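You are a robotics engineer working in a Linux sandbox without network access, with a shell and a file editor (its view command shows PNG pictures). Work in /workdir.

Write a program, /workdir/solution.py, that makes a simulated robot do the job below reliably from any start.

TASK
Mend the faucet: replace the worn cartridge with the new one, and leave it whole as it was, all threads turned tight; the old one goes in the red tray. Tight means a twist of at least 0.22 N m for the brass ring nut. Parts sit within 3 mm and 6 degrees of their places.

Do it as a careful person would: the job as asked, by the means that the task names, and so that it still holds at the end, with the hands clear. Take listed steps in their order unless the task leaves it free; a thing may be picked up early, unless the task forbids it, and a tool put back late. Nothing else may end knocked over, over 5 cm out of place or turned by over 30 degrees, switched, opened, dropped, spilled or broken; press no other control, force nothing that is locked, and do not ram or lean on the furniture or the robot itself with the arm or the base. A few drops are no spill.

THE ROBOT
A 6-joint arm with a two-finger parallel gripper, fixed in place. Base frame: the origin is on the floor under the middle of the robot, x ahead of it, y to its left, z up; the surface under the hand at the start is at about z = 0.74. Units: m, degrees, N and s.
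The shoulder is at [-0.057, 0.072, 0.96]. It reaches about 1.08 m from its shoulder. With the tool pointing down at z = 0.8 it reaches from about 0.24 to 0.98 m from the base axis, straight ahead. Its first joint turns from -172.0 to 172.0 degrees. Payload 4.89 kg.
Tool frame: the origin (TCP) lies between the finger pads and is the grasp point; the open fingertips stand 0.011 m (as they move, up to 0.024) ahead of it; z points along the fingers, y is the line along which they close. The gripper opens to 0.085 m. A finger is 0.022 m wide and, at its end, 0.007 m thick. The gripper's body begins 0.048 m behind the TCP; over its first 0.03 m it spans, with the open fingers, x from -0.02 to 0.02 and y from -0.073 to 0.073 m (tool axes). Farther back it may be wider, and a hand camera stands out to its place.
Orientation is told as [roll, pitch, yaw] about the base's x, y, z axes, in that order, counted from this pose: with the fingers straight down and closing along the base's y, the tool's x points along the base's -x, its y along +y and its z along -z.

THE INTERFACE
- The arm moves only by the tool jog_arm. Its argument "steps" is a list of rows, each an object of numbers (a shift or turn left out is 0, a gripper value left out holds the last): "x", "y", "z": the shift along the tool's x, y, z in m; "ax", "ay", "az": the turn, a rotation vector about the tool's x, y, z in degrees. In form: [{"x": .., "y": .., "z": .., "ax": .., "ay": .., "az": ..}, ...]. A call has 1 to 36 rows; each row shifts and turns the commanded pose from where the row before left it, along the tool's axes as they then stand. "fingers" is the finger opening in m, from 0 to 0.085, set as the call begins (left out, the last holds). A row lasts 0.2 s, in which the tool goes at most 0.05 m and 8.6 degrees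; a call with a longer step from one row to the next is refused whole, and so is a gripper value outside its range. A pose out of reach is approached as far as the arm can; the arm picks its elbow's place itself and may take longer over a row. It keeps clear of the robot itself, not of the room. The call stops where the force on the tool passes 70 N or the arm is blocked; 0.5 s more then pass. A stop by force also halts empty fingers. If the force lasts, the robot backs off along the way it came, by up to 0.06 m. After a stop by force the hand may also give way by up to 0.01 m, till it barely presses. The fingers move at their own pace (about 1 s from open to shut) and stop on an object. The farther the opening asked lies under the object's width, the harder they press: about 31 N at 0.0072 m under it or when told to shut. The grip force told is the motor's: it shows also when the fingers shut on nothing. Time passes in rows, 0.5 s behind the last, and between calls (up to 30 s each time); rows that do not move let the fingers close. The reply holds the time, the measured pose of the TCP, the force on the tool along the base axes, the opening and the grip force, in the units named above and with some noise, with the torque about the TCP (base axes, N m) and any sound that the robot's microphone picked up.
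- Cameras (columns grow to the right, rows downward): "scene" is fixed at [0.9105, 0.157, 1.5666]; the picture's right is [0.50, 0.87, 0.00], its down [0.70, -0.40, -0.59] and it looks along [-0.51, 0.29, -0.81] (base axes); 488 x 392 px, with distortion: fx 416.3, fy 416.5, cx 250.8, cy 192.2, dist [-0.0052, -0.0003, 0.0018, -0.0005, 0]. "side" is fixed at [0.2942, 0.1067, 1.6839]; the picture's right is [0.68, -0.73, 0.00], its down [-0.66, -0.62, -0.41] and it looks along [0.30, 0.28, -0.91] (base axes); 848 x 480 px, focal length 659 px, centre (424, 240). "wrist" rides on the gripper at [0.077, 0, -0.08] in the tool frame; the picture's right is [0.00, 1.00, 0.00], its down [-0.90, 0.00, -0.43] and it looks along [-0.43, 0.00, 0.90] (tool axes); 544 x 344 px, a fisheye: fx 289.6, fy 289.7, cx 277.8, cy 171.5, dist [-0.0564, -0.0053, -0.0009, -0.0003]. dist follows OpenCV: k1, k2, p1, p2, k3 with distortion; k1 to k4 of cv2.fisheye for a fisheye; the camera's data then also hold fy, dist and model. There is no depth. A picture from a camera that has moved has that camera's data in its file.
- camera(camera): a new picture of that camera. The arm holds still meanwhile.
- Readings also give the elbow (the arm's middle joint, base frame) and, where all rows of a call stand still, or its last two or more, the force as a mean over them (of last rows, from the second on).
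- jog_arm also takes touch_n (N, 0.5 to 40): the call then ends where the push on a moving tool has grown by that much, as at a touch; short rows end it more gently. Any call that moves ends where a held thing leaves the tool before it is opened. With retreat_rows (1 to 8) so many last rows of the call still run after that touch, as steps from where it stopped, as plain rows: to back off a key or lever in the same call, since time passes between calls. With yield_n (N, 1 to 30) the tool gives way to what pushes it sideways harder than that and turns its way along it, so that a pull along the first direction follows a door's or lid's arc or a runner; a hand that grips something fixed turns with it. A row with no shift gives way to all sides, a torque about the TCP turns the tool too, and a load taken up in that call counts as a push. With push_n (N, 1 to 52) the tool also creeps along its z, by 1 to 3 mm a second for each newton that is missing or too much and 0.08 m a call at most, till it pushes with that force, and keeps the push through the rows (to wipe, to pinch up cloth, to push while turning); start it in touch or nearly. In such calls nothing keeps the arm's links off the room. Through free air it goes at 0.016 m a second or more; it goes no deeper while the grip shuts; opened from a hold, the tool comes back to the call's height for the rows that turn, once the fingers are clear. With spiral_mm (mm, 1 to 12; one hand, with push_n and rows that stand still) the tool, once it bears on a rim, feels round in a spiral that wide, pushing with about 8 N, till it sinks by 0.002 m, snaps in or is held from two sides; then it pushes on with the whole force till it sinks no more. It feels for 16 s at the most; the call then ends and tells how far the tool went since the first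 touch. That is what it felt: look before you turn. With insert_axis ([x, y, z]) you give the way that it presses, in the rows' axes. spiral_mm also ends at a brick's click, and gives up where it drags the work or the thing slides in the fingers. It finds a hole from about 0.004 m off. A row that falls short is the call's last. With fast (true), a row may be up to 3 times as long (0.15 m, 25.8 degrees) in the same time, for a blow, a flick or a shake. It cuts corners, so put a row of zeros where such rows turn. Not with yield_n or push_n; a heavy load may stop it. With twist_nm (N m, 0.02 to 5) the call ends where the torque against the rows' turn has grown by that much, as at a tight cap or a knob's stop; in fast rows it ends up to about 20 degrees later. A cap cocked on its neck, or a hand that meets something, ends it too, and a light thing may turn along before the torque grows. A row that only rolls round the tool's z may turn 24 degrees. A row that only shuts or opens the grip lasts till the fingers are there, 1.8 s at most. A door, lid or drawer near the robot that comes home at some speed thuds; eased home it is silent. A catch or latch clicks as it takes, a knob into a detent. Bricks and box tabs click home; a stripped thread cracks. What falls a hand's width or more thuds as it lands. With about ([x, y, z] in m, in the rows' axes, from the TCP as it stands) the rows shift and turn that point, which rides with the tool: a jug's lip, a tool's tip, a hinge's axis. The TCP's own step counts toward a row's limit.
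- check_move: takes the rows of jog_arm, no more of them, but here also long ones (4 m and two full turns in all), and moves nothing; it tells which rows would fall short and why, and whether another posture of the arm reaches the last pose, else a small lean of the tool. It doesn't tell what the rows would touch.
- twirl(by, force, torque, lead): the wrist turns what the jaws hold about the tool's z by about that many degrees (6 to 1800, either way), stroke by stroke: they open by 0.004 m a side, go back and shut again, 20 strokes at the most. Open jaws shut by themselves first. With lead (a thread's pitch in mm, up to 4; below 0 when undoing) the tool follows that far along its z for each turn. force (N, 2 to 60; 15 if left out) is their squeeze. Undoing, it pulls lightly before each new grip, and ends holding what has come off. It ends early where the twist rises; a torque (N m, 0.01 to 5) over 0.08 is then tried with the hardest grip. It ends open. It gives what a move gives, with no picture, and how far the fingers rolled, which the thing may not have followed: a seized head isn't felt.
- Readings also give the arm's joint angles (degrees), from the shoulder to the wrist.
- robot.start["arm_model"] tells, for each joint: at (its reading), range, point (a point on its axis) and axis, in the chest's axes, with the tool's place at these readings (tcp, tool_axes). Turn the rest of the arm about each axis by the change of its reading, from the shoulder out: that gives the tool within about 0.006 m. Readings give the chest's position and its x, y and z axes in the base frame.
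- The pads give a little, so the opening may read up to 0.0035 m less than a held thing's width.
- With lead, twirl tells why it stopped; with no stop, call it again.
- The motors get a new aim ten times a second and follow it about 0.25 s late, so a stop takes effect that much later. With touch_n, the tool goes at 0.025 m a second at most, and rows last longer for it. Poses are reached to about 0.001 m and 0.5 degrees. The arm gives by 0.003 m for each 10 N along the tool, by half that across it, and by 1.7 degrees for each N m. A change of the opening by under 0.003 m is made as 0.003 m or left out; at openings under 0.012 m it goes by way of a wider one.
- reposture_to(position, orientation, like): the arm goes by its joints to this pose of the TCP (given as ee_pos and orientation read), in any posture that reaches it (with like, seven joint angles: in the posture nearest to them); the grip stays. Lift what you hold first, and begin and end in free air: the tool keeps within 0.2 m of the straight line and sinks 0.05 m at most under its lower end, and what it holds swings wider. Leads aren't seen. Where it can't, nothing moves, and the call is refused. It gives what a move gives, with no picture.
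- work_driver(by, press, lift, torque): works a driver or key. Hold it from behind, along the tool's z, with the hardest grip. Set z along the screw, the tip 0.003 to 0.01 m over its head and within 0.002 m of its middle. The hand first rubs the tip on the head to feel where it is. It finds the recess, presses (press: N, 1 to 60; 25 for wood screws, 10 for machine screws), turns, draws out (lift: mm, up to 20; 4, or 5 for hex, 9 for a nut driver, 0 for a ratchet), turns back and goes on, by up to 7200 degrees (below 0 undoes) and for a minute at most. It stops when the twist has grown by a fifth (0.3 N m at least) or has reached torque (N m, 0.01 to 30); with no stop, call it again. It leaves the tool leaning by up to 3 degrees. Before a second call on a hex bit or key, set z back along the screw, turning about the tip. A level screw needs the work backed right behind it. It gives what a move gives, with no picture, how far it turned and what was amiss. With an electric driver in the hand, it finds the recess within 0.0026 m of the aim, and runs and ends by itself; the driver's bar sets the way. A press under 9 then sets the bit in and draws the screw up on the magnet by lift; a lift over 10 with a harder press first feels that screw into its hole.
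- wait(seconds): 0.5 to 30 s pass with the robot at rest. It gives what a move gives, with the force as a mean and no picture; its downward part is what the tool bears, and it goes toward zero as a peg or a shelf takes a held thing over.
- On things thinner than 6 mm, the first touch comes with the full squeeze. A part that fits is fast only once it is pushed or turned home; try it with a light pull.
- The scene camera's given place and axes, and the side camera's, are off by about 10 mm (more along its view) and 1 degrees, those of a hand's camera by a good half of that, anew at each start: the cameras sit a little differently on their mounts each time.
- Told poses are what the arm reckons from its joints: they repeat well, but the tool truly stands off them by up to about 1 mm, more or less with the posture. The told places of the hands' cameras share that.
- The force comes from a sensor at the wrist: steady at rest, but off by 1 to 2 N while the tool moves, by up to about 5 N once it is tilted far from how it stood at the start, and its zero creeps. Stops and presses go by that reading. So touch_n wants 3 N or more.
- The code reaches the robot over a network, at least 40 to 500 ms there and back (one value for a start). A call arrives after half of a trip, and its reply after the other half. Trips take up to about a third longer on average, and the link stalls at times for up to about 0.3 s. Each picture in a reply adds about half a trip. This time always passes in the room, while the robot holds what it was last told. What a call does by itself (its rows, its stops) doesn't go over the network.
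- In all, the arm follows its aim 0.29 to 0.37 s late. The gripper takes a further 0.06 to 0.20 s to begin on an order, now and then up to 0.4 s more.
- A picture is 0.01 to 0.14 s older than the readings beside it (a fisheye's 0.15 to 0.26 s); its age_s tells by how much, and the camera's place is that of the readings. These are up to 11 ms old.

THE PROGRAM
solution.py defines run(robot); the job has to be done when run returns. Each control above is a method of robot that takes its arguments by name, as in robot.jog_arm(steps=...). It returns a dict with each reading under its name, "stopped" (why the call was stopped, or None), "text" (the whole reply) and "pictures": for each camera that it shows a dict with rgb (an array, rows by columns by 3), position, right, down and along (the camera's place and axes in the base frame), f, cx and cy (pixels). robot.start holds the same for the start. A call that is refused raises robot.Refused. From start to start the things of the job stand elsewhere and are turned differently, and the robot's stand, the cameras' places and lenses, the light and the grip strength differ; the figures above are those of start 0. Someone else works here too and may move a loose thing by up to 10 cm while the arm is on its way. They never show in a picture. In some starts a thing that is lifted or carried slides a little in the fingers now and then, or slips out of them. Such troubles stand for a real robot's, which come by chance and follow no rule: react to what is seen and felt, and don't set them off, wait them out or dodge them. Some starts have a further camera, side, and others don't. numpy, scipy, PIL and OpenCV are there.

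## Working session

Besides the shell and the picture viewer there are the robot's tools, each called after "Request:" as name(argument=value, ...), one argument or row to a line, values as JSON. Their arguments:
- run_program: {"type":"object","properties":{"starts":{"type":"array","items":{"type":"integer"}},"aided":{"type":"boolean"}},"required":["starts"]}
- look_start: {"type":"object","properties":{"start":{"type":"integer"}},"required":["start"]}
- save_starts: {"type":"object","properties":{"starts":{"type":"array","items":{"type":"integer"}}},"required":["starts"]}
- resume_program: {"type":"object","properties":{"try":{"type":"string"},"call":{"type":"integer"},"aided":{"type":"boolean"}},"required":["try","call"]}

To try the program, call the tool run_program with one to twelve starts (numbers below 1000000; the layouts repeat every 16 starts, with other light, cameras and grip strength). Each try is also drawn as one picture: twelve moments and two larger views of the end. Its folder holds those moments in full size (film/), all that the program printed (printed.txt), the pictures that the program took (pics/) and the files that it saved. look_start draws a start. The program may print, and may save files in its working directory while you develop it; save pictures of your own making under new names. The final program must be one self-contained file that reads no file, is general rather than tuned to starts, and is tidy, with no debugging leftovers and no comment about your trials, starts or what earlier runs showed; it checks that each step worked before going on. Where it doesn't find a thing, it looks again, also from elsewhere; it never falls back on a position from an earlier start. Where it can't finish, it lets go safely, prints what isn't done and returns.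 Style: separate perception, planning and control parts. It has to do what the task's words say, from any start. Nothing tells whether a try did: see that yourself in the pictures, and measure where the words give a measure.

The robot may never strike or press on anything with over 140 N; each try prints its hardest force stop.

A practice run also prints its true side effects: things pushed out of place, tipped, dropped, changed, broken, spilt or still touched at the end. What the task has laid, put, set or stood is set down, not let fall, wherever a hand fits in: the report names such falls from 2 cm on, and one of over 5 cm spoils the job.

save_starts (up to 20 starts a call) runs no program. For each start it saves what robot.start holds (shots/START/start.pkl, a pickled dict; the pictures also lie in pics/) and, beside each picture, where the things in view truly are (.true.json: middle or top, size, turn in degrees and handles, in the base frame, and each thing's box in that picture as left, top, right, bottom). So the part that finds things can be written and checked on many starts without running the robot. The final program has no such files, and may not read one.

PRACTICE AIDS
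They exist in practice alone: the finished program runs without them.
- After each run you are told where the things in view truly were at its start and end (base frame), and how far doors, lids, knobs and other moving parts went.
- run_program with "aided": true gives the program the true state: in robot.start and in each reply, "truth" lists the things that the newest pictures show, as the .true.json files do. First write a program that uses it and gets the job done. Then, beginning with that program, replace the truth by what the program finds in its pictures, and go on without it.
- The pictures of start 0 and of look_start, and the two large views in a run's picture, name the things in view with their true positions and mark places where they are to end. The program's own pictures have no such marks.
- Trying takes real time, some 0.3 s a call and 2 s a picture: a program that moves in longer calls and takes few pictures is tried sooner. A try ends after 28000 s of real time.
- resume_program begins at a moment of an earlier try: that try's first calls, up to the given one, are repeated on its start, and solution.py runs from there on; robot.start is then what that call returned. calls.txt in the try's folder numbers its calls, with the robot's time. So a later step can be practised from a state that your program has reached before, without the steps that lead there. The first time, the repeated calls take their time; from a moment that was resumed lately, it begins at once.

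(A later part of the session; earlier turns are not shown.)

```bash
cd /workdir && wc -l src/*.py dev/tail.py && cat src/00_head.py src/10_parts.py src/20_camera.py
```

```text
   58 src/00_head.py
  180 src/10_parts.py
  235 src/20_camera.py
  114 src/30_fit.py
  202 src/40_find.py
   90 src/50_plan.py
  126 src/60_arm.py
  355 src/70_job.py
   85 dev/tail.py
 1445 total
"""Replaces the cartridge of a single-lever faucet.

Perception calibrates the hand camera on the table's grain and finds every part by
fitting its outline to the pictures.  Planning chooses resting places, grips and routes.
Control moves the arm and feels each part home.  Job runs the steps and checks each one.
Units are m, degrees and N, in the robot's base frame unless said otherwise.
"""
import copy
from dataclasses import dataclass, field, replace
from functools import cached_property

import cv2
import numpy as np
from scipy import ndimage
from scipy.optimize import least_squares
from scipy.spatial import cKDTree
from scipy.spatial.transform import Rotation

UP = np.array([0.0, 0.0, 1.0])
TABLE_GUESS = 0.74


class Trouble(Exception):
    """A step could not be done."""


class Mishap(Exception):
    """A part slipped or was not where it was seen; the step can be begun again."""


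def turn(axis, degrees):
    return Rotation.from_euler(axis, degrees, degrees=True).as_matrix()


def heading(degrees):
    return np.array([np.cos(np.radians(degrees)), np.sin(np.radians(degrees)), 0.0])


def bearing(vector):
    return np.degrees(np.arctan2(vector[1], vector[0]))


def wrap(degrees, period=360.0):
    return (degrees + period / 2) % period - period / 2


def at_height(point, z):
    return np.array([point[0], point[1], z], float)


def unit(vectors):
    return vectors / np.maximum(np.linalg.norm(vectors, axis=-1, keepdims=True), 1e-12)


def apart(a, b):
    """Distance between two points as seen from above."""
    return float(np.hypot(a[0] - b[0], a[1] - b[1]))


# ---------------------------------------------------------------- the parts and the hand

OPEN = 0.085


def fingertip(gap):
    """How far the fingertips stand ahead of the TCP at this opening."""
    return np.sqrt(0.0572 ** 2 - (gap / 2 - 0.005) ** 2) - 0.0325


@dataclass
class Hand:
    """A pose of the tool.  Its yaw is not wrapped, so it also tells how far the wrist is wound."""
    position: np.ndarray
    yaw: float
    pitch: float = 0.0
    roll: float = 0.0

    @property
    def axes(self):
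        return turn("xyz", (self.roll, self.pitch, self.yaw)) * (-1, 1, -1)

    def raised(self, rise):
        return replace(self, position=self.position + rise * UP)

    def at(self, z):
        return replace(self, position=at_height(self.position, z))

    def towards(self, other, share):
        return Hand(*(a + share * (b - a) for a, b in zip(vars(self).values(), vars(other).values())))


class Lathe:
    """A solid of revolution about z; its (radius, z) profile in mm runs anticlockwise."""

    def __init__(self, profile, spacing=2.5):
        self.profile = np.array(profile, float)
        self.spacing = spacing
        self.section = np.zeros((4 * int(self.profile[:, 1].max()) + 12, 4 * int(self.profile[:, 0].max()) + 12), np.uint8)
        cv2.fillPoly(self.section, [np.round(4 * self.profile + (0, 4)).astype(np.int32)], 1)

    def inside(self, points):
        row = np.clip(np.round(4000 * points[..., 2]).astype(int) + 4, 0, self.section.shape[0] - 1)
        column = np.minimum(np.round(4000 * np.hypot(points[..., 0], points[..., 1])).astype(int), self.section.shape[1] - 1)
        return self.section[row, column] > 0

    def edges(self):
        """Rows of: point, tangent, and the normals of the two faces that meet there."""
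        sides = np.roll(self.profile, -1, 0) - self.profile
        normals = unit(sides[:, ::-1] * (1, -1))
        rows = []

        def spun(flat, angles):
            return np.stack(np.broadcast_arrays(flat[0] * np.cos(angles), flat[0] * np.sin(angles), flat[1]), -1)

        for corner, side, before, normal in zip(self.profile, sides, np.roll(normals, 1, 0), normals):
            angles = np.linspace(0, 2 * np.pi, int(2 * np.pi * corner[0] / self.spacing), endpoint=False)
            rows.append([spun(corner / 1000, angles), spun((1, 0), angles + np.pi / 2),
                         spun(before, angles), spun(normal, angles)])
            angles, count = np.arange(48) * np.pi / 24, int(round(np.linalg.norm(side) / self.spacing))
            for share in (np.arange(count) + 0.5) / max(count, 1) if abs(normal[0]) > 0.1 and corner[0] else ():
                rows.append([spun((corner + share * side) / 1000, angles), spun(unit(side), angles),
                             spun(normal, angles - np.pi / 48), spun(normal, angles + np.pi / 48)])
        return np.concatenate([np.stack(row, 1) for row in rows])


class Block:
    """A box of this size in mm about the origin."""

    def __init__(self, size, spacing=2.5):
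        self.half, self.spacing = np.array(size) / 2000, spacing / 1000

    def inside(self, points):
        return (np.abs(points) < self.half).all(-1)

    def edges(self):
        rows = []
        for along in range(3):
            tangent, u, v = np.roll(np.eye(3), -along, 0)
            count = max(1, int(2 * self.half[along] / self.spacing))
            for share in (np.arange(count) + 0.5) * 2 / count - 1:
                for first, second in ((u, v), (u, -v), (-u, v), (-u, -v)):
                    rows.append([(share * tangent + first + second) * self.half, tangent, first, second])
        return np.array(rows)


class Placed:
    """A solid with its origin at this place in mm, turned by `pitch` about y."""

    def __init__(self, solid, origin, pitch=0.0):
        self.solid, self.origin, self.axes = solid, np.array(origin) / 1000, turn("y", pitch)

    def inside(self, points):
        return self.solid.inside((points - self.origin) @ self.axes)

    def edges(self):
        rows = self.solid.edges() @ self.axes.T
        rows[:, 0] += self.origin
        return rows


class Shape:
    """A union of solids, in a frame at the middle of the part's foot."""

    def __init__(self, *solids):
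        self.solids = solids
        self.points, self.tangents, first, second = np.concatenate([s.edges() for s in solids]).transpose(1, 0, 2)
        self.faces = np.stack([first, second])
        self.crease = (first * second).sum(-1) < np.cos(np.radians(35))
        self.low, self.high = self.points.min(0), self.points.max(0)
        self.middle = np.array([0.0, 0.0, self.high[2] / 2])

    def inside(self, points):
        return np.any([solid.inside(points) for solid in self.solids], 0)

    def outline(self, eye):
        """Points and tangents of the creases and the silhouette that an eye at this place sees."""
        sight = unit(eye - self.points)
        front = (self.faces * sight).sum(-1) > 0
        drawn = np.flatnonzero((front[0] != front[1]) | (self.crease & front[0]))
        start = self.points[drawn] + 0.0007 * unit(self.faces[:, drawn].sum(0))
        path = start[:, None] + sight[drawn, None] * (np.arange(1, 19)[:, None] ** 1.35 * 0.0012)
        drawn = drawn[~self.inside(path).any(1)]
        return self.points[drawn], self.tangents[drawn]


def rod(radius, length):
    return Lathe([(0, 0), (radius, 0), (radius, length), (0, length)], spacing=4)


HANDLE = Block((63, 16, 4))
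LUG = Placed(Block((6, 3, 10), spacing=1.2), (0, -18.5, 34))
BOARD = (Placed(Block((170, 100, 16.4), spacing=5), (26, 0, 8.2)),
         *[Placed(Block((24, 22, 2), spacing=4), (26, y, 1)) for y in (-61, 61)])
SPOUT = (Placed(rod(10.5, 105), (18, 0, 47), 76.5), Placed(rod(9, 38), (120, 0, 71), 133))

LEVER = Shape(Lathe([(0, 0), (19.5, 0), (20, 21), (17, 26.3), (0, 26.3)]), Placed(HANDLE, (48, 0, 26), -11))
DOME = Shape(Lathe([(24.5, 0), (26.7, 0), (26.7, 17), (25, 24), (22, 28), (16, 31), (13, 31), (13, 29), (24.5, 19)]))
NUT = Shape(Lathe([(20.5, 0), (23.1, 0), (23.1, 16), (12.7, 16), (12.7, 13.7), (20.5, 13.7)]))
CARTRIDGE = Shape(Lathe([(0, 0), (17.2, 0), (17.2, 41.5), (12, 41.5), (12, 53), (0, 53)]),
                  Placed(Block((9, 9, 24.4)), (0, 0, 65.2)), LUG)
TRAY = Shape(*[Placed(Block((3, 84, 28), spacing=4), (x, 0, 14)) for x in (-53.5, 53.5)],
             *[Placed(Block((94, 3, 28), spacing=4), (0, y, 14)) for y in (-48.5, 48.5)])
BODY = Shape(*BOARD, *SPOUT, Lathe([(0, 16), (30, 16), (30, 20), (26, 20), (26, 86), (20, 86), (20, 97), (0, 97)], spacing=4))
WHOLE = Shape(*BOARD, *SPOUT, Placed(HANDLE, (48, 0, 147), -11),
              Lathe([(0, 16), (30, 16), (30, 20), (26, 20), (26.5, 103), (25, 110), (19.5, 116), (20, 142), (17, 147.3),
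                     (0, 147.3)], spacing=4))

BOARD_TOP, TRAY_FLOOR = 0.016, 0.004


@dataclass(eq=False)
class Part:
    """A loose part of the faucet, and what is known of where it is."""
    name: str
    shape: Shape
    seat: float        # its foot above the table when it is put into the faucet
    rim: float         # how far above its seat it first meets the faucet
    slack: float       # stopping less than this above its seat, it is past every rim
    hold: float        # the TCP above its foot when it is gripped
    width: float       # between the pads
    grips: tuple       # the yaws of the hand on it, best first
    colour: str = ""
    pose: "Pose" = None
    seated: bool = True

    @property
    def round(self):
        return self.shape in (DOME, NUT)


def faucet_parts():
    """The lever, dome, nut, worn cartridge and new cartridge."""
    anyhow = tuple(range(0, 360, 15))
    worn = Part("worn cartridge", CARTRIDGE, 0.059, 0.038, 0.007, 0.079, 0.009, (0, 90, 180, 270))
    return (Part("lever", LEVER, 0.121, 0.014, 0.009, 0.026, 0.040, (0, 180, 20, -20, 160, 200, 40, -40, 140, 220)),
            Part("dome", DOME, 0.086, 0.018, 0.009, 0.026, 0.053, anyhow),
            Part("nut", NUT, 0.092, 0.008, 0.0035, 0.024, 0.046, anyhow, "brass"),
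            worn, replace(worn, name="new cartridge", colour="blue", seated=False))

# ---------------------------------------------------------------- perception: cameras

EDGE_BINS = 12
EDGE_CONTRAST = 0.03


class View:
    """A picture with its camera.  `mount` corrects the camera's told pose."""

    def __init__(self, picture, mount=np.zeros(6)):
        self.picture = picture
        self.rgb = np.asarray(picture["rgb"])
        self.focal = np.array([picture["f"], picture.get("fy", picture["f"])], float)
        self.centre = np.array([picture["cx"], picture["cy"]], float) - 0.5
        self.fisheye = picture.get("model") == "fisheye"
        self.dist = np.asarray(picture.get("dist", np.zeros(5)), float)
        told = np.array([picture["right"], picture["down"], picture["along"]], float).T
        self.told_axes = Rotation.from_matrix(told).as_matrix()
        self.set_mount(mount)
        self.usable = np.pad(np.ones(np.subtract(self.rgb.shape[:2], 4), bool), 2)
        self.faucet = None

    def set_mount(self, mount):
        self.position = np.asarray(self.picture["position"], float) + self.told_axes @ mount[:3]
        self.axes = self.told_axes @ Rotation.from_rotvec(mount[3:]).as_matrix()

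    def _radius(self, angle):
        return angle * np.polyval(np.append(self.dist[3::-1], 1.0), angle * angle)

    def project(self, points):
        local = (np.asarray(points) - self.position) @ self.axes
        if self.fisheye:
            side = np.maximum(np.hypot(local[..., 0], local[..., 1]), 1e-9)
            angle = np.minimum(np.arctan2(side, local[..., 2]), 1.4)
            flat = local[..., :2] * (self._radius(angle) / side)[..., None]
        else:
            flat = local[..., :2] / np.maximum(local[..., 2:], 1e-3)
            squared = np.minimum((flat ** 2).sum(-1, keepdims=True), 2.0)
            flat = flat * (1 + self.dist[0] * squared + self.dist[1] * squared ** 2)
        return flat * self.focal + self.centre

    def rays(self, pixels):
        flat = (np.asarray(pixels, float) - self.centre) / self.focal
        if self.fisheye:
            radius = np.maximum(np.linalg.norm(flat, axis=-1, keepdims=True), 1e-9)
            angle = radius
            for _ in range(8):
                angle = angle * radius / self._radius(angle)
            local = np.concatenate([flat / radius * np.sin(angle), np.cos(angle)], -1)
        else:
            local = unit(np.concatenate([flat, np.ones_like(flat[..., :1])], -1))
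        return local @ self.axes.T

    def on_plane(self, pixels, z):
        rays = self.rays(pixels)
        return self.position + rays * (z - self.position[2]) / np.minimum(rays[..., 2:], -1e-3)

    def silhouette(self, points):
        """A mask of the pixels that the hull of these points covers."""
        mask = np.zeros(self.usable.shape, np.uint8)
        return cv2.fillConvexPoly(mask, cv2.convexHull(self.project(points).astype(np.int32)), 1) > 0

    def hide(self, points):
        self.usable &= ~ndimage.binary_dilation(self.silhouette(points), iterations=2)

    def hide_hand(self, hand, gap):
        """Marks as unusable the pixels of the fingers and of the lens's dark rim."""
        rows, columns = np.indices(self.usable.shape)
        self.usable &= np.hypot((columns - self.centre[0]) / self.focal[0], (rows - self.centre[1]) / self.focal[1]) < 0.89
        tip = fingertip(gap) + 0.002
        for side in (-1, 1):
            for inner, outer, back, front, half in ((gap / 2 - 0.001, gap / 2 + 0.010, -0.02, tip, 0.013),
                                                    (gap / 2 - 0.001, gap / 2 + 0.022, -0.04, tip - 0.02, 0.016),
                                                    (0.0, gap / 2 + 0.05, -0.06, tip - 0.04, 0.021)):
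                corners = np.array([(x, side * y, z) for x in (-half, half)
                                    for y in np.linspace(inner, outer, 4) for z in (back, front)])
                self.hide(hand.position + corners @ hand.axes.T)

    def sample(self, image, points, border=0.0):
        """The values of a picture-sized array at a 2-d array of points."""
        pixels = self.project(points).astype(np.float32)
        return cv2.remap(image, pixels[..., 0], pixels[..., 1], cv2.INTER_LINEAR,
                         borderMode=cv2.BORDER_CONSTANT, borderValue=border)

    def sees(self, points):
        return self.sample(self.usable.astype(np.uint8) * 255, points) == 255

    @cached_property
    def halved(self):
        """The same view with half as many rows and columns."""
        small = copy.copy(self)
        for cached in ("_slopes", "broad_edges", "colours"):
            small.__dict__.pop(cached, None)
        size = (self.rgb.shape[1] // 2, self.rgb.shape[0] // 2)
        small.rgb = cv2.resize(self.rgb, size, interpolation=cv2.INTER_AREA)
        small.usable = cv2.resize(self.usable.astype(np.float32), size, interpolation=cv2.INTER_AREA) > 0.9
        small.focal, small.centre = self.focal / 2, self.centre / 2 - 0.25
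        return small

    @cached_property
    def colours(self):
        """Masks of the colours that matter, judged against the table's wood in the same picture."""
        logs = np.log(cv2.GaussianBlur(self.rgb.astype(np.float32), (0, 0), 0.8) + 6)
        redness, yellowness, light = logs[..., 0] - logs[..., 1], logs[..., 1] - logs[..., 2], logs[..., 1]
        woody = self.usable & (np.abs(redness - 0.25) < 0.22) & (np.abs(yellowness - 0.45) < 0.25) & (light > np.median(light))
        wood = [np.median(channel[woody]) if woody.any() else usual
                for channel, usual in ((redness, 0.22), (yellowness, 0.42), (light, 5.0))]
        redness, yellowness, light = redness - wood[0], yellowness - wood[1], light - wood[2]
        return {"red": (redness > 0.4) & (yellowness < 0.1),
                "blue": (redness < -0.4) & (yellowness < -0.7),
                "brass": (yellowness > 0.2) & (redness < 0.4),
                "wood": (np.abs(redness) < 0.11) & (np.abs(yellowness) < 0.2) & (light > -1.1)}

    @cached_property
    def _slopes(self):
        """The structure tensor of the colours, relative to the brightness around."""
        smooth = cv2.GaussianBlur(self.rgb.astype(np.float32), (0, 0), 0.8)
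        light = 8 * (cv2.GaussianBlur(smooth.mean(-1), (0, 0), 3.0) + 30)[..., None]
        dx, dy = cv2.Sobel(smooth, -1, 1, 0) / light, cv2.Sobel(smooth, -1, 0, 1) / light
        return np.dstack([(dx * dx).sum(-1), (dx * dy).sum(-1), (dy * dy).sum(-1)])

    @staticmethod
    def _across(tensor, normals):
        x, y = normals[..., 0], normals[..., 1]
        across = np.maximum(tensor[..., 0] * x * x + 2 * tensor[..., 1] * x * y + tensor[..., 2] * y * y, 0)
        return np.maximum(np.sqrt(across) - 1.5 * np.sqrt(np.maximum(tensor[..., 0] + tensor[..., 2] - across, 0)), 0)

    def edge_across(self, pixels, normals):
        """The strength of edges with these normals at a 2-d array of pixels."""
        pixels = pixels.astype(np.float32)
        return self._across(cv2.remap(self._slopes, pixels[..., 0], pixels[..., 1], cv2.INTER_LINEAR), normals)

    @cached_property
    def broad_edges(self):
        """One map for each direction of how near and how clear such an edge is."""
        maps = []
        for angle in np.arange(EDGE_BINS) * 180 / EDGE_BINS:
            edge = self._across(self._slopes, heading(angle)).astype(np.float32)
            maps.append(cv2.GaussianBlur(cv2.dilate(edge / (edge + EDGE_CONTRAST), np.ones((3, 3))), (0, 0), 1.0))
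        return np.array(maps)


class Grid:
    """Square cells on the table: rows run along y, columns along x."""

    def __init__(self, middle, half_x, half_y, cell):
        self.cell = cell
        self.origin = np.array([middle[0] - half_x, middle[1] - half_y])
        self.shape = (int(2 * half_y / cell) + 1, int(2 * half_x / cell) + 1)

    def point(self, column, row, z):
        x, y = self.origin[0] + self.cell * np.asarray(column), self.origin[1] + self.cell * np.asarray(row)
        return np.stack(np.broadcast_arrays(x, y, z), -1)

    def points(self, z):
        rows, columns = np.indices(self.shape)
        return self.point(columns, rows, z)

    def index(self, points):
        """Column and row, not rounded."""
        return (np.asarray(points)[..., :2] - self.origin) / self.cell

    def read(self, values, points):
        column, row = np.moveaxis(self.index(points), -1, 0)
        return ndimage.map_coordinates(values, [np.atleast_1d(row), np.atleast_1d(column)], order=1)


def grain_map(view, grid, z):
    """The table's fine texture from above, without shading, and where it is seen."""
    points = grid.points(z)
    grey = np.log(view.sample(view.rgb.astype(np.float32), points).mean(-1) + 8)
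    seen = view.sees(points) & (np.linalg.norm(points - view.position, axis=-1) < 1.6 * (view.position[2] - z))
    grain = cv2.GaussianBlur(grey, (0, 0), 1.0) - cv2.GaussianBlur(grey, (0, 0), 4.0)
    return np.tanh(grain / 0.03) * seen, ndimage.binary_erosion(seen, iterations=6)


def grain_matches(first, second, grid, z, search):
    """Pairs of table points at which two grain maps look alike, and how sharply."""
    (a, a_seen), (b, b_seen) = first, second
    half, found = 18, []
    both = ndimage.minimum_filter(a_seen & b_seen, 2 * half + 1)
    edge = half + search
    for row in range(edge, grid.shape[0] - edge, half):
        for column in range(edge, grid.shape[1] - edge, half):
            if not both[row, column]:
                continue
            patch = a[row - half:row + half + 1, column - half:column + half + 1]
            window = b[row - edge:row + edge + 1, column - edge:column + edge + 1]
            score = cv2.matchTemplate(window, patch, cv2.TM_CCOEFF_NORMED)
            _, best, _, (u, v) = cv2.minMaxLoc(score)
            if best < 0.5 or not (0 < u < 2 * search and 0 < v < 2 * search):
                continue
            s = score[v - 1:v + 2, u - 1:u + 2].astype(float)
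            cross = (s[0, 2] + s[2, 0] - s[0, 0] - s[2, 2]) / 4
            curve = np.array([[2 * s[1, 1] - s[1, 0] - s[1, 2], cross], [cross, 2 * s[1, 1] - s[0, 1] - s[2, 1]]])
            if np.linalg.eigvalsh(curve)[0] < 0.003:
                continue
            step = np.clip(np.linalg.solve(curve, [(s[1, 2] - s[1, 0]) / 2, (s[2, 1] - s[0, 1]) / 2]), -1, 1)
            found.append((grid.point(column, row, z),
                          grid.point(column + u - search + step[0], row + v - search + step[1], z),
                          np.linalg.cholesky(curve / np.trace(curve)).T))
    return [np.array(part) for part in zip(*found)]


def calibrate(views, middle):
    """The hand camera's mount and the table's height that make the views of the table agree.

    Also returns the number of table patches that then agree to within half a millimetre.
    """
    grid = Grid(middle, 0.30, 0.22, 0.001)
    prior = np.array([0, 0, 0, 0, 0, 0, TABLE_GUESS])
    spread = np.array([0.006, 0.006, 0.006, 0.012, 0.012, 0.012, 0.005])
    estimate, agreeing = prior, 0
    for search, tolerance in ((28, 0.003), (8, 0.0008), (3, 0.0003)):
        maps = [grain_map(view, grid, estimate[6]) for view in views]
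        pairs = []
        for i, j in zip(*np.triu_indices(len(views), 1)):
            found = grain_matches(maps[i], maps[j], grid, estimate[6], search)
            if found:
                pairs.append((views[i], views[j], views[i].project(found[0]), views[j].project(found[1]), found[2]))
        if not pairs:
            break

        def misfit(guess):
            for view in views:
                view.set_mount(guess[:6])
            gaps = [np.einsum("nij,nj->ni", weight, (a.on_plane(in_a, guess[6]) - b.on_plane(in_b, guess[6]))[:, :2])
                    for a, b, in_a, in_b, weight in pairs]
            return np.append(np.concatenate(gaps) / tolerance, (guess - prior) / spread)

        estimate = least_squares(misfit, estimate, loss="cauchy", x_scale=spread, max_nfev=25).x
        agreeing = int((np.hypot(*misfit(estimate)[:-7].reshape(-1, 2).T) * tolerance < 0.0005).sum())
    return estimate[:6], float(estimate[6]), agreeing
```

```bash
cd /workdir && cat src/30_fit.py src/40_find.py
```

```text
# ---------------------------------------------------------------- perception: outlines

@dataclass
class Pose:
    """Where a shape stands, and the share of its outline that the pictures bear out."""
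    position: np.ndarray
    axes: np.ndarray = field(default_factory=lambda: np.eye(3))
    score: float = 0.0

    @property
    def yaw(self):
        return bearing(self.axes[:, 0])

    @property
    def tilt(self):
        return np.degrees(np.arccos(np.clip(self.axes[2, 2], -1, 1)))

    def place(self, points):
        return self.position + np.asarray(points) @ self.axes.T

    def local(self, points):
        return (np.asarray(points) - self.position) @ self.axes

    def moved(self, step, pivot):
        """After a shift step[:3] and a turn step[3:] (radians) about the pivot."""
        spin = Rotation.from_rotvec(step[3:]).as_matrix()
        return Pose(pivot + spin @ (self.position - pivot) + step[:3], spin @ self.axes)


def drawn_outline(view, shape, pose):
    """The outline's points in the room, their pixels, and its normals in the picture."""
    points, tangents = shape.outline(pose.local(view.position))
    points = pose.place(points)
    if view.faucet is not None:
        start = view.faucet.local(points)
        path = start[:, None] + unit(view.faucet.local(view.position) - start)[:, None] * np.arange(0.003, 0.15, 0.008)[:, None]
        free = ~BODY.inside(path).any(1)
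        points, tangents = points[free], tangents[free]
    pixels = view.project(points)
    along = unit(view.project(points + 0.0005 * tangents @ pose.axes.T) - pixels)
    return points, pixels, along[:, ::-1] * (1, -1)


def sweep(shape, pose, shifts, views):
    """A rough outline score of the shape for each of these small shifts from its pose."""
    total, count = np.zeros(len(shifts)), np.zeros(len(shifts))
    for view in views:
        _, pixels, normals = drawn_outline(view, shape, pose)
        pixels, normals = pixels[::2], normals[::2]
        middle = pose.place(shape.middle)
        spots = np.round(pixels + (view.project(middle + shifts) - view.project(middle))[:, None]).astype(int)
        column, row = np.clip(spots[..., 0], 0, view.rgb.shape[1] - 1), np.clip(spots[..., 1], 0, view.rgb.shape[0] - 1)
        bins = np.round(np.arctan2(normals[:, 1], normals[:, 0]) / np.pi * EDGE_BINS).astype(int) % EDGE_BINS
        usable = view.usable[row, column]
        total += (view.broad_edges[bins, row, column] * usable).sum(1)
        count += 0.2 * len(pixels) + 0.8 * usable.sum(1) + 3
    return total / np.maximum(count, 1)


def nearest_edges(view, shape, pose, reach):
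    """For each usable outline point: the point, the picture's edge near it, its normal, offset and strength."""
    points, pixels, normals = drawn_outline(view, shape, pose)
    usable = view.sees(points[None])[0] if len(points) else []
    points, pixels, normals = points[usable], pixels[usable], normals[usable]
    if not len(points):
        return points, pixels, normals, np.zeros(0), np.zeros(0)
    offsets = np.arange(-reach - 0.5, reach + 0.75, 0.5)
    edge = view.edge_across(pixels[:, None] + offsets[:, None] * normals[:, None], normals[:, None])
    before, here, after = edge[:, :-2], edge[:, 1:-1], edge[:, 2:]
    strength = here / (here + EDGE_CONTRAST) * ((here >= before) & (here > after))
    pick = np.arange(len(points)), (strength * np.exp(-0.5 * (offsets[1:-1] / reach) ** 2)).argmax(1)
    offset = offsets[1:-1][pick[1]] + 0.25 * np.clip(
        (after - before)[pick] / np.maximum((2 * here - before - after)[pick], 1e-9), -1, 1)
    return points, pixels + offset[:, None] * normals, normals, offset, strength[pick]


def outline_score(shape, pose, views, counted=None):
    """How well the pictures bear out the outline, or those of its points that `counted` picks."""
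    found = [nearest_edges(view, shape, pose, 2.0) for view in views]
    points, offset, strength = (np.concatenate([f[k] for f in found]) for k in (0, 3, 4))
    support = strength * np.exp(-0.5 * offset ** 2)
    if counted:
        support = support[counted(pose.local(points))]
    return float(support.sum() / max(len(support), 50))


def fit_outline(shape, start, views, spread, frame=np.eye(3), reaches=(5, 4, 3, 2, 2)):
    """The pose near `start` that fits the pictures best.

    `spread` tells how far it may be off: along (mm) and about (degrees) the axes of `frame`.
    """
    pivot = start.place(shape.middle)
    basis = np.kron(np.eye(2), frame) * np.append(np.array(spread[:3]) / 1000, np.radians(spread[3:]))
    amounts = np.zeros(6)
    for reach in reaches:
        pose = start.moved(basis @ amounts, pivot)
        slopes, misses, weights = [], [], []
        for view in views:
            points, edges, normals, offset, strength = nearest_edges(view, shape, pose, reach)
            shifted = [points + step[:3] + np.cross(step[3:], points - pivot) for step in 0.01 * basis.T]
            slopes.append(((view.project(shifted) - view.project(points)) * normals).sum(-1).T / 0.01)
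            misses.append(offset)
            weights.append(strength ** 2)
        slopes, misses, weights = np.concatenate(slopes), np.concatenate(misses), np.concatenate(weights)
        step = np.zeros(6)
        for _ in range(4):
            trust = 0.5 * weights / (1 + ((misses - slopes @ step) / (0.35 * reach)) ** 2)
            step = np.linalg.solve((slopes.T * trust) @ slopes + np.eye(6), (slopes.T * trust) @ misses - amounts)
        amounts += step
    pose = start.moved(basis @ amounts, pivot)
    pose.score = outline_score(shape, pose, views)
    return pose


# ---------------------------------------------------------------- perception: finding things

WELL_SEEN = 0.25
STANDING = (5, 5, 0.3, 0.2, 0.2, 5)


def colour_share(shape, pose, views, colour):
    """How much of the shape's silhouette has this colour."""
    masks = [view.silhouette(pose.place(shape.points[::5])) & view.usable for view in views]
    return sum(view.colours[colour][mask].sum() for view, mask in zip(views, masks)) / max(np.sum(masks), 50)


def colour_blobs(view, colour, least_area, grid, z):
    """The middles of the patches of a colour that are no mere lines, largest first."""
    mask = view.sample((view.colours[colour] & view.usable).astype(np.uint8), grid.points(z)) > 0
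    labels, count = ndimage.label(ndimage.binary_opening(mask, iterations=max(1, round(0.008 / grid.cell))))
    areas = ndimage.sum(mask, labels, np.arange(1, count + 1)) * grid.cell ** 2
    return [grid.point(*ndimage.center_of_mass(labels == k + 1)[::-1], z) for k in np.argsort(-areas) if areas[k] > least_area]


def rough_poses(shape, guesses, views, half, step, keep):
    """The best few poses within `half` along x and y of any of the guesses."""
    line = np.arange(-half, half + step / 2, step)
    shifts = np.array([(x, y, 0.0) for x in line for y in line])
    hits = []
    for guess in guesses:
        scores = sweep(shape, guess, shifts, views)
        hits.append(Pose(guess.position + shifts[scores.argmax()], guess.axes, scores.max()))
    kept = []
    for hit in sorted(hits, key=lambda pose: -pose.score):
        if len(kept) < keep and all(np.abs(hit.place(shape.points[::50]) - other.place(shape.points[::50])).max() > 0.012
                                    for other in kept):
            kept.append(hit)
    return kept


def settle(shape, rough, views, spread):
    """Fits a rough pose, first to the halved pictures and then to the whole ones."""
    pose = fit_outline(shape, rough, [view.halved for view in views], spread, reaches=(4, 3, 2))
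    return fit_outline(shape, pose, views, spread, reaches=(3, 2, 2))


def best(poses):
    return max(poses, key=lambda pose: pose.score, default=None)


def tiles(middle, radius, pitch):
    """Points `pitch` apart that cover a disc."""
    line = pitch * np.arange(-np.ceil(radius / pitch - 0.5), np.ceil(radius / pitch - 0.5) + 1)
    return [middle + (x, y, 0.0) for x in line for y in line if np.hypot(x, y) <= radius + pitch / 2]


def likely_places(views):
    """Where the fixed cameras suggest the work lies: between the red tray and the blue cartridge."""
    grid, places = Grid((0.5, 0.0), 0.6, 1.0, 0.004), []
    for view in views:
        for tray in colour_blobs(view, "red", 0.005, grid, TABLE_GUESS + 0.015):
            blue = [spot for spot in colour_blobs(view, "blue", 0.0005, grid, TABLE_GUESS + 0.03) if apart(spot, tray) < 0.55]
            places.append(at_height(np.mean([tray] + blue[:1], 0), TABLE_GUESS))
    return places


def find_faucet(views, middle, radius):
    """The whole faucet on its board, somewhere around `middle` on the table."""
    small = [view.halved.halved for view in views]
    guesses = [Pose(spot, turn("z", yaw)) for spot in tiles(middle, radius, 0.12) for yaw in range(0, 360, 8)]
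    roughs = [fit_outline(WHOLE, rough, small, (8, 8, 3, 0.3, 0.3, 5), reaches=(3, 2))
              for rough in rough_poses(WHOLE, guesses, small, 0.06, 0.006, 10)]
    return best(settle(WHOLE, rough, views, (5, 5, 3, 0.3, 0.3, 3)) for rough in roughs)


def find_tray(views, table):
    """The red tray, or None."""
    fits = []
    for view in views:
        for spot in colour_blobs(view, "red", 0.003, table.grid, table.z + 0.014)[:1]:
            guesses = [Pose(at_height(spot, table.z), turn("z", yaw)) for yaw in range(0, 180, 6)]
            fits += [settle(TRAY, rough, views, STANDING)
                     for rough in rough_poses(TRAY, guesses, [v.halved for v in views], 0.036, 0.004, 3)]
    return best(pose for pose in fits if pose.score * colour_share(TRAY, pose, views, "red") > 0.15)


def turn_cartridge(pose, views):
    """A standing cartridge's pose, with the yaw that its square stem and its lug show."""
    def turned(start, yaw):
        return Pose(start.position, turn("z", yaw) @ start.axes)

    def on_lug(points):
        return (points[:, 1] < -0.0173) & (np.abs(points[:, 0]) < 0.0035)

    pose = best(fit_outline(CARTRIDGE, turned(pose, yaw), views, STANDING, reaches=(3, 2, 2)) for yaw in range(0, 90, 11))
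    quarters = [fit_outline(CARTRIDGE, turned(pose, yaw), views, STANDING, reaches=(2, 2, 2)) for yaw in range(0, 360, 90)]
    return max(quarters, key=lambda quarter: outline_score(CARTRIDGE, quarter, views, on_lug))


class Table:
    """What the first views show of the table top."""

    def __init__(self, views, faucet):
        self.z = faucet.position[2]
        self.grid = Grid(faucet.position, 0.42, 0.32, 0.004)
        self.cells = self.grid.points(self.z)
        seen = np.array([view.sees(self.cells) for view in views])
        wood = np.array([view.sample(view.colours["wood"].astype(np.uint8), self.cells) > 0 for view in views]) & seen
        self.wood = ndimage.binary_opening((wood.sum(0) >= 2) & (wood.sum(0) > 0.4 * seen.sum(0)), iterations=2)
        self.level = self._level(views, Grid(faucet.position, 0.42, 0.32, 0.001))
        self.faucet = faucet
        self.top = self.room = self.unknown = None

    def _level(self, views, fine):
        """The cells at which the views show the same grain: these lie in the table's plane."""
        grain, seen = (np.array(maps, np.float32) for maps in zip(*[grain_map(view, fine, self.z) for view in views]))
        total, squares = (grain * seen).sum(0), (grain ** 2 * seen).sum(0)
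        shared, whole = (cv2.GaussianBlur(values, (0, 0), 6) for values in (total ** 2 - squares, squares * (seen.sum(0) - 1)))
        return fine.read(shared / np.maximum(whole, 1e-6), self.cells) > 0.3

    def map_out(self, known):
        """Parts the free top from what stands around it; `known` are the points of the things of the job."""
        covered = cKDTree(known[:, :2]).query(self.cells[..., :2])[0] < 0.025

        def around_faucet(mask):
            labels, _ = ndimage.label(ndimage.binary_closing(mask | covered, iterations=2))
            column, row = self.grid.index(self.faucet.position).astype(int)
            return ndimage.binary_fill_holes(labels == labels[row, column])

        bare = around_faucet(self.wood)
        self.top = bare & around_faucet(self.level)
        self.room = ndimage.distance_transform_edt(self.top) * self.grid.cell
        heights = np.minimum(2.5 * ndimage.distance_transform_edt(~bare) * self.grid.cell, 0.28)
        self.unknown = (self.cells + heights[..., None] * UP)[::2, ::2][~bare[::2, ::2]]


class Scene:
    """Where everything is believed to be."""

    def __init__(self, table, faucet, tray, parts):
        self.table, self.faucet, self.tray, self.parts = table, faucet, tray, parts
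        self.clutter = []
        for part in parts:
            if part.seated:
                part.pose = self.seat(part)

    def seat(self, part):
        return Pose(self.faucet.position + part.seat * UP, self.faucet.axes)

    def things(self, without=None):
        """Points on the things of the job."""
        return np.concatenate([self.faucet.place(BODY.points), self.tray.place(TRAY.points), *self.clutter] +
                              [part.pose.place(part.shape.points[::2]) for part in self.parts if part.pose and part is not without])

    def obstacles(self, without=None):
        return np.concatenate([self.things(without), self.table.unknown])

    def in_tray(self, point):
        return bool((np.abs(self.tray.local(point)[:2]) < TRAY.high[:2] - 0.005).all())

    def floor(self, point):
        """The height of what a thing at this place would rest on."""
        if BOARD[0].inside(at_height(self.faucet.local(point), 0.008)):
            return self.table.z + BOARD_TOP
        return self.table.z + TRAY_FLOOR * self.in_tray(point)

    def rating(self, part, pose, views):
        """The pose's score, lessened where the colour is wrong, and 0 where the part cannot be."""
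        middle = pose.place(part.shape.middle)
        others = [other.pose.place(other.shape.middle) for other in self.parts
                  if other is not part and other.pose and not other.seated]
        on_faucet = apart(middle, self.faucet.position) < 0.012 and middle[2] > self.table.z + 0.06
        resting = abs(pose.place(part.shape.points)[:, 2].min() - self.floor(middle)) < 0.006
        in_the_way = BODY.inside(self.faucet.local(pose.place(part.shape.points) + 0.003 * UP)).mean() > 0.05
        if any(apart(middle, other) < 0.025 for other in others) or not self.table.grid.read(self.table.room, middle) > 0:
            return 0.0
        if not on_faucet and (in_the_way or not resting):
            return 0.0
        return pose.score * (min(1.0, colour_share(part.shape, pose, views, part.colour) / 0.2) if part.colour else 1.0)


def resting_poses(part, spot):
    """The ways in which the part may stand at this spot."""
    if part.round:
        return [Pose(spot, turn("z", part.pose.yaw))]
    return [Pose(spot, turn("z", yaw)) for yaw in (range(0, 360, 10) if part.shape is LEVER else (0, 30, 60))]


def find_part(part, scene, views, middle, radius):
    """The likeliest pose of the part on the faucet or within `radius` of `middle`, or None."""
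    small, fits = [view.halved for view in views], []
    pitch = min(0.08, 2 * radius)
    for z in (scene.table.z, scene.table.z + BOARD_TOP):
        spots = [spot for spot in tiles(at_height(middle, z), radius, pitch)
                 if any(abs(scene.floor(near) - z) < 0.006 for near in tiles(spot, pitch / 2, pitch / 2))
                 and scene.table.grid.read(scene.table.room, np.array(tiles(spot, pitch / 2, pitch / 2))).any()]
        guesses = [pose for spot in spots for pose in resting_poses(part, spot)]
        fits += [settle(part.shape, rough, views, STANDING) for rough in rough_poses(part.shape, guesses, small, pitch / 2, 0.0025, 6)]
    if apart(middle, scene.faucet.position) < radius + 0.05:
        for rise in (0.0, part.rim / 2, part.rim):
            guesses = resting_poses(part, scene.seat(part).position + rise * UP)
            fits += [settle(part.shape, rough, views, (2, 2, 3, 2, 2, 5)) for rough in rough_poses(part.shape, guesses, small, 0.003, 0.003, 2)]
    for pose in fits:
        pose.score = scene.rating(part, pose, views)
    return best(pose for pose in fits if pose.score > 0)
```

```bash
cd /workdir && cat src/50_plan.py src/60_arm.py
```

```text
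# ---------------------------------------------------------------- planning

SHOULDER = np.array([-0.057, 0.072, 0.96])
WRIST_RANGE = 168
CAMERA_PLACE, CAMERA_SIGHT = np.array([0.077, 0.0, -0.08]), np.array([-0.43, 0.0, 0.903])
MARGIN = 0.018


def easy_yaw(point):
    """The hand's yaw above this point with the wrist in the middle of its range."""
    return bearing(point - SHOULDER)


def reachable_yaws(yaw, point):
    """The windings of this yaw that the wrist reaches above the point."""
    winding = easy_yaw(point) + wrap(yaw - easy_yaw(point))
    return [winding] if abs(winding - easy_yaw(point)) <= WRIST_RANGE else []


def aimed_at(target, distance, yaw, pitch=0.0):
    """The hand's pose that has the target in the middle of its picture."""
    axes = Hand(target, yaw, pitch).axes
    return Hand(target - axes @ (CAMERA_PLACE + distance * CAMERA_SIGHT), yaw, pitch)


def hand_boxes(gap, load=None):
    """The hand and its load as boxes in the tool's frame: from and to in x, the same in y, and the front in z."""
    boxes = [(-0.045, 0.045, -0.045, 0.045, -0.075), (-0.02, 0.02, -0.073, 0.073, -0.045), (0.03, 0.11, -0.04, 0.04, -0.055)]
    for half, thickness, front in ((0.011, 0.008, 0.024), (0.016, 0.022, -0.012)):
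        boxes += [(-half, half, gap / 2, gap / 2 + thickness, front), (-half, half, -gap / 2 - thickness, -gap / 2, front)]
    if load is not None:
        low, high = load.min(0), load.max(0)
        boxes.append((low[0], high[0], low[1], high[1], high[2]))
    return np.array(boxes)


def clearance(hand, boxes, obstacles):
    """The least distance from the obstacles to the boxes, each drawn out backwards along the tool."""
    x, y, z = ((obstacles - hand.position) @ hand.axes).T[:, None]
    x_from, x_to, y_from, y_to, front = boxes.T[..., None]
    gaps = np.maximum(x_from - x, x - x_to), np.maximum(y_from - y, y - y_to), z - front
    return float(np.sqrt(sum(np.maximum(gap, 0) ** 2 for gap in gaps).min()))


def route_height(start, goal, boxes, scene, obstacles):
    """The lowest height at which the hand passes clear from above `start` to above `goal`."""
    z = max(start.position[2], goal.position[2], scene.table.z + CARTRIDGE.high[2] + MARGIN + boxes[:, 4].max())
    count = int(apart(start.position, goal.position) / 0.015 + abs(goal.yaw - start.yaw) / 8) + 2
    for share in np.linspace(0, 1, count):
        while z < scene.table.z + 0.34 and clearance(start.towards(goal, share).at(z), boxes, obstacles) < MARGIN:
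            z += 0.004
    return z


def hovering(point, yaw, scene, obstacles, height=0.0):
    """The open hand as low above the point as is safe, and no lower than `height` above the table."""
    hand = Hand(at_height(point, scene.table.z + height), yaw)
    return hand.at(route_height(hand, hand, hand_boxes(OPEN), scene, obstacles))


def choose_grip(part, scene, final_yaw=None):
    """The hand's pose and opening for taking the part, such that it can then be turned to `final_yaw`."""
    obstacles, place, choices = scene.obstacles(without=part), part.pose.place(part.hold * UP), []
    for rank, grip in enumerate(part.grips):
        ends = [0.0] if final_yaw is None else [end - easy_yaw(scene.faucet.position) for end in
                                                reachable_yaws(final_yaw + grip, scene.faucet.position)]
        for yaw in reachable_yaws(part.pose.yaw + grip, place) if ends else []:
            for spare in (0.02, 0.01):
                hand = Hand(place, yaw)
                room = min(clearance(hand, hand_boxes(part.width + spare), obstacles), 0.012)
                effort = abs(yaw - easy_yaw(place)) + abs(ends[0]) + (0 if part.round else 40 * (rank // 2) * (part.shape is LEVER))
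                choices.append((room * (spare / 0.02) ** 0.5 - 5e-6 * effort, hand, part.width + spare))
    return max(choices, key=lambda choice: choice[0])[1:]


def parking_place(part, load, yaw, scene):
    """The hand's pose for setting the held part down on free table, near the faucet and clear of everything."""
    obstacles = scene.obstacles(without=part)
    low = cKDTree(obstacles[:, :2])
    boxes = hand_boxes(part.width + 0.02, load)
    spots = sorted(tiles(scene.faucet.position, 0.3, 0.01), key=lambda spot: apart(spot, scene.faucet.position) + 0.4 * apart(spot, SHOULDER))
    for space in (0.045, 0.03, 0.015):
        for spot in spots:
            hand = Hand(spot + load[:, 2].max() * UP, yaw)
            points = hand.position + load[::10] @ hand.axes.T
            if scene.table.grid.read(scene.table.room, points).min() > space + 0.02 and low.query(points[:, :2])[0].min() > space \
                    and reachable_yaws(yaw, spot) and clearance(hand, boxes, obstacles) > 0.4 * space:
                return hand
    raise Trouble(f"there is no room to put the {part.name} down")

# ---------------------------------------------------------------- control

STILL = {"x": 0.0}
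GIVE = 0.0003


class Arm:
    """Moves the hand, and knows what it holds."""

    def __init__(self, robot):
        self.robot, self.reading = robot, robot.start
        self.width = None

    @property
    def hand(self):
        roll, pitch, yaw = self.reading["orientation"]
        wound = self.reading["joint angles"][0] - self.reading["joint angles"][-1]
        return Hand(np.array(self.reading["ee_pos"], float), wound + wrap(yaw - wound), pitch, roll)

    @property
    def gap(self):
        return self.reading["finger_gap"]

    @property
    def lift(self):
        """The upward force on the tool."""
        return self.reading.get("mean force", self.reading["ft_force"])[2]

    def told(self, words):
        return words in self.reading["text"]

    def grips(self, width):
        return abs(self.gap - width) < 0.004 and self.reading["grip_force"] > 10

    def jog(self, rows, **options):
        """Runs the rows; tells whether they ran to their end."""
        self.reading = self.robot.jog_arm(steps=rows, **options)
        if self.width and (self.told("left the tool") or not self.grips(self.width)):
            self.width = None
            raise Mishap("a part slipped out of the fingers")
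        return not self.reading["stopped"]

    def move(self, goal, pace=0.04, **options):
        """Goes straight to the goal by `pace` a row; tells whether it got there."""
        start = self.hand
        turning = abs(goal.yaw - start.yaw) + abs(goal.pitch - start.pitch) + abs(goal.roll - start.roll)
        count = int(max(np.linalg.norm(goal.position - start.position) / pace, turning / 8)) + 1
        way, rows = [start.towards(goal, k / count) for k in range(count + 1)], []
        for a, b in zip(way, way[1:]):
            step = np.append((b.position - a.position) @ a.axes, Rotation.from_matrix(a.axes.T @ b.axes).as_rotvec(degrees=True))
            rows.append(dict(zip(("x", "y", "z", "ax", "ay", "az"), step.tolist())))
        rows.append(STILL)
        return all(self.jog(rows[k:k + 36], **options) for k in range(0, len(rows), 36))

    def align(self, goal):
        """Takes out what is left of the error after a move."""
        for _ in range(3):
            if apart(self.hand.position, goal.position) > 0.0003 or abs(self.hand.yaw - goal.yaw) > 0.7:
                self.move(goal)

    def lower(self, goal, pace=0.002):
        """Goes down to the goal or to the first touch; tells whether it touched."""
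        return not self.move(goal, pace, touch_n=4)

    def open(self, gap):
        self.width = None
        self.jog([STILL], fingers=min(gap, OPEN))

    def close(self, width):
        self.jog([STILL, STILL], fingers=0.0)
        if not self.grips(width):
            raise Mishap("the fingers did not close on the part")
        self.width = width

    def push(self, force, **options):
        """Presses along the tool, then eases off."""
        self.jog([STILL] * 4, push_n=force, **options)
        report = self.reading["text"]
        self.jog([{"z": -GIVE * max(self.lift - 1, 0)}, STILL])
        return report

    def feel_home(self, seat, rim, slack, yaws):
        """Lowers the held part into its seat, trying these small turns; tells whether it went in."""
        for yaw in yaws:
            aim = replace(seat, yaw=seat.yaw + yaw)
            above = aim.raised(rim + 0.011)
            self.move(above, 0.01)
            self.align(above)
            self.lower(aim.raised(-0.003))
            for _ in range(2):
                before = self.hand.position[2]
                if before - seat.position[2] > 0.0025:
                    self.push(10, spiral_mm=4)
                if before - self.hand.position[2] < 0.002:
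                    break
                self.lower(self.hand.at(seat.position[2] - 0.003))
            if self.hand.position[2] - seat.position[2] < slack:
                return True
            self.move(self.hand.at(above.position[2]), 0.005)
        return False

    def twirl(self, degrees, **options):
        """Turns a nut on its thread; tells how far the fingers rolled."""
        self.width = None
        self.reading = self.robot.twirl(by=degrees, lead=float(np.copysign(1.5, degrees)), force=25, **options)
        return abs(self.reading.get("fingers rolled", 0.0))

    def resists_twist(self, torque):
        """Whether the gripped nut bears this twist without turning on."""
        start = self.hand
        stopped = not self.jog([{"az": 0.4}] * 30, twist_nm=torque)
        firm = stopped and start.yaw - self.hand.yaw < 8
        self.open(self.gap + 0.02)
        return firm

    def resists_pull(self, unloaded, force):
        """Whether the gripped part stays put under a light pull."""
        start, firm = self.hand, False
        for _ in range(10):
            self.jog([{"z": -0.0004}, STILL, STILL, STILL])
            firm = unloaded - self.lift > force
            if firm or self.told("pop"):
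                break
        self.lower(self.hand.at(start.position[2]))
        return firm
```

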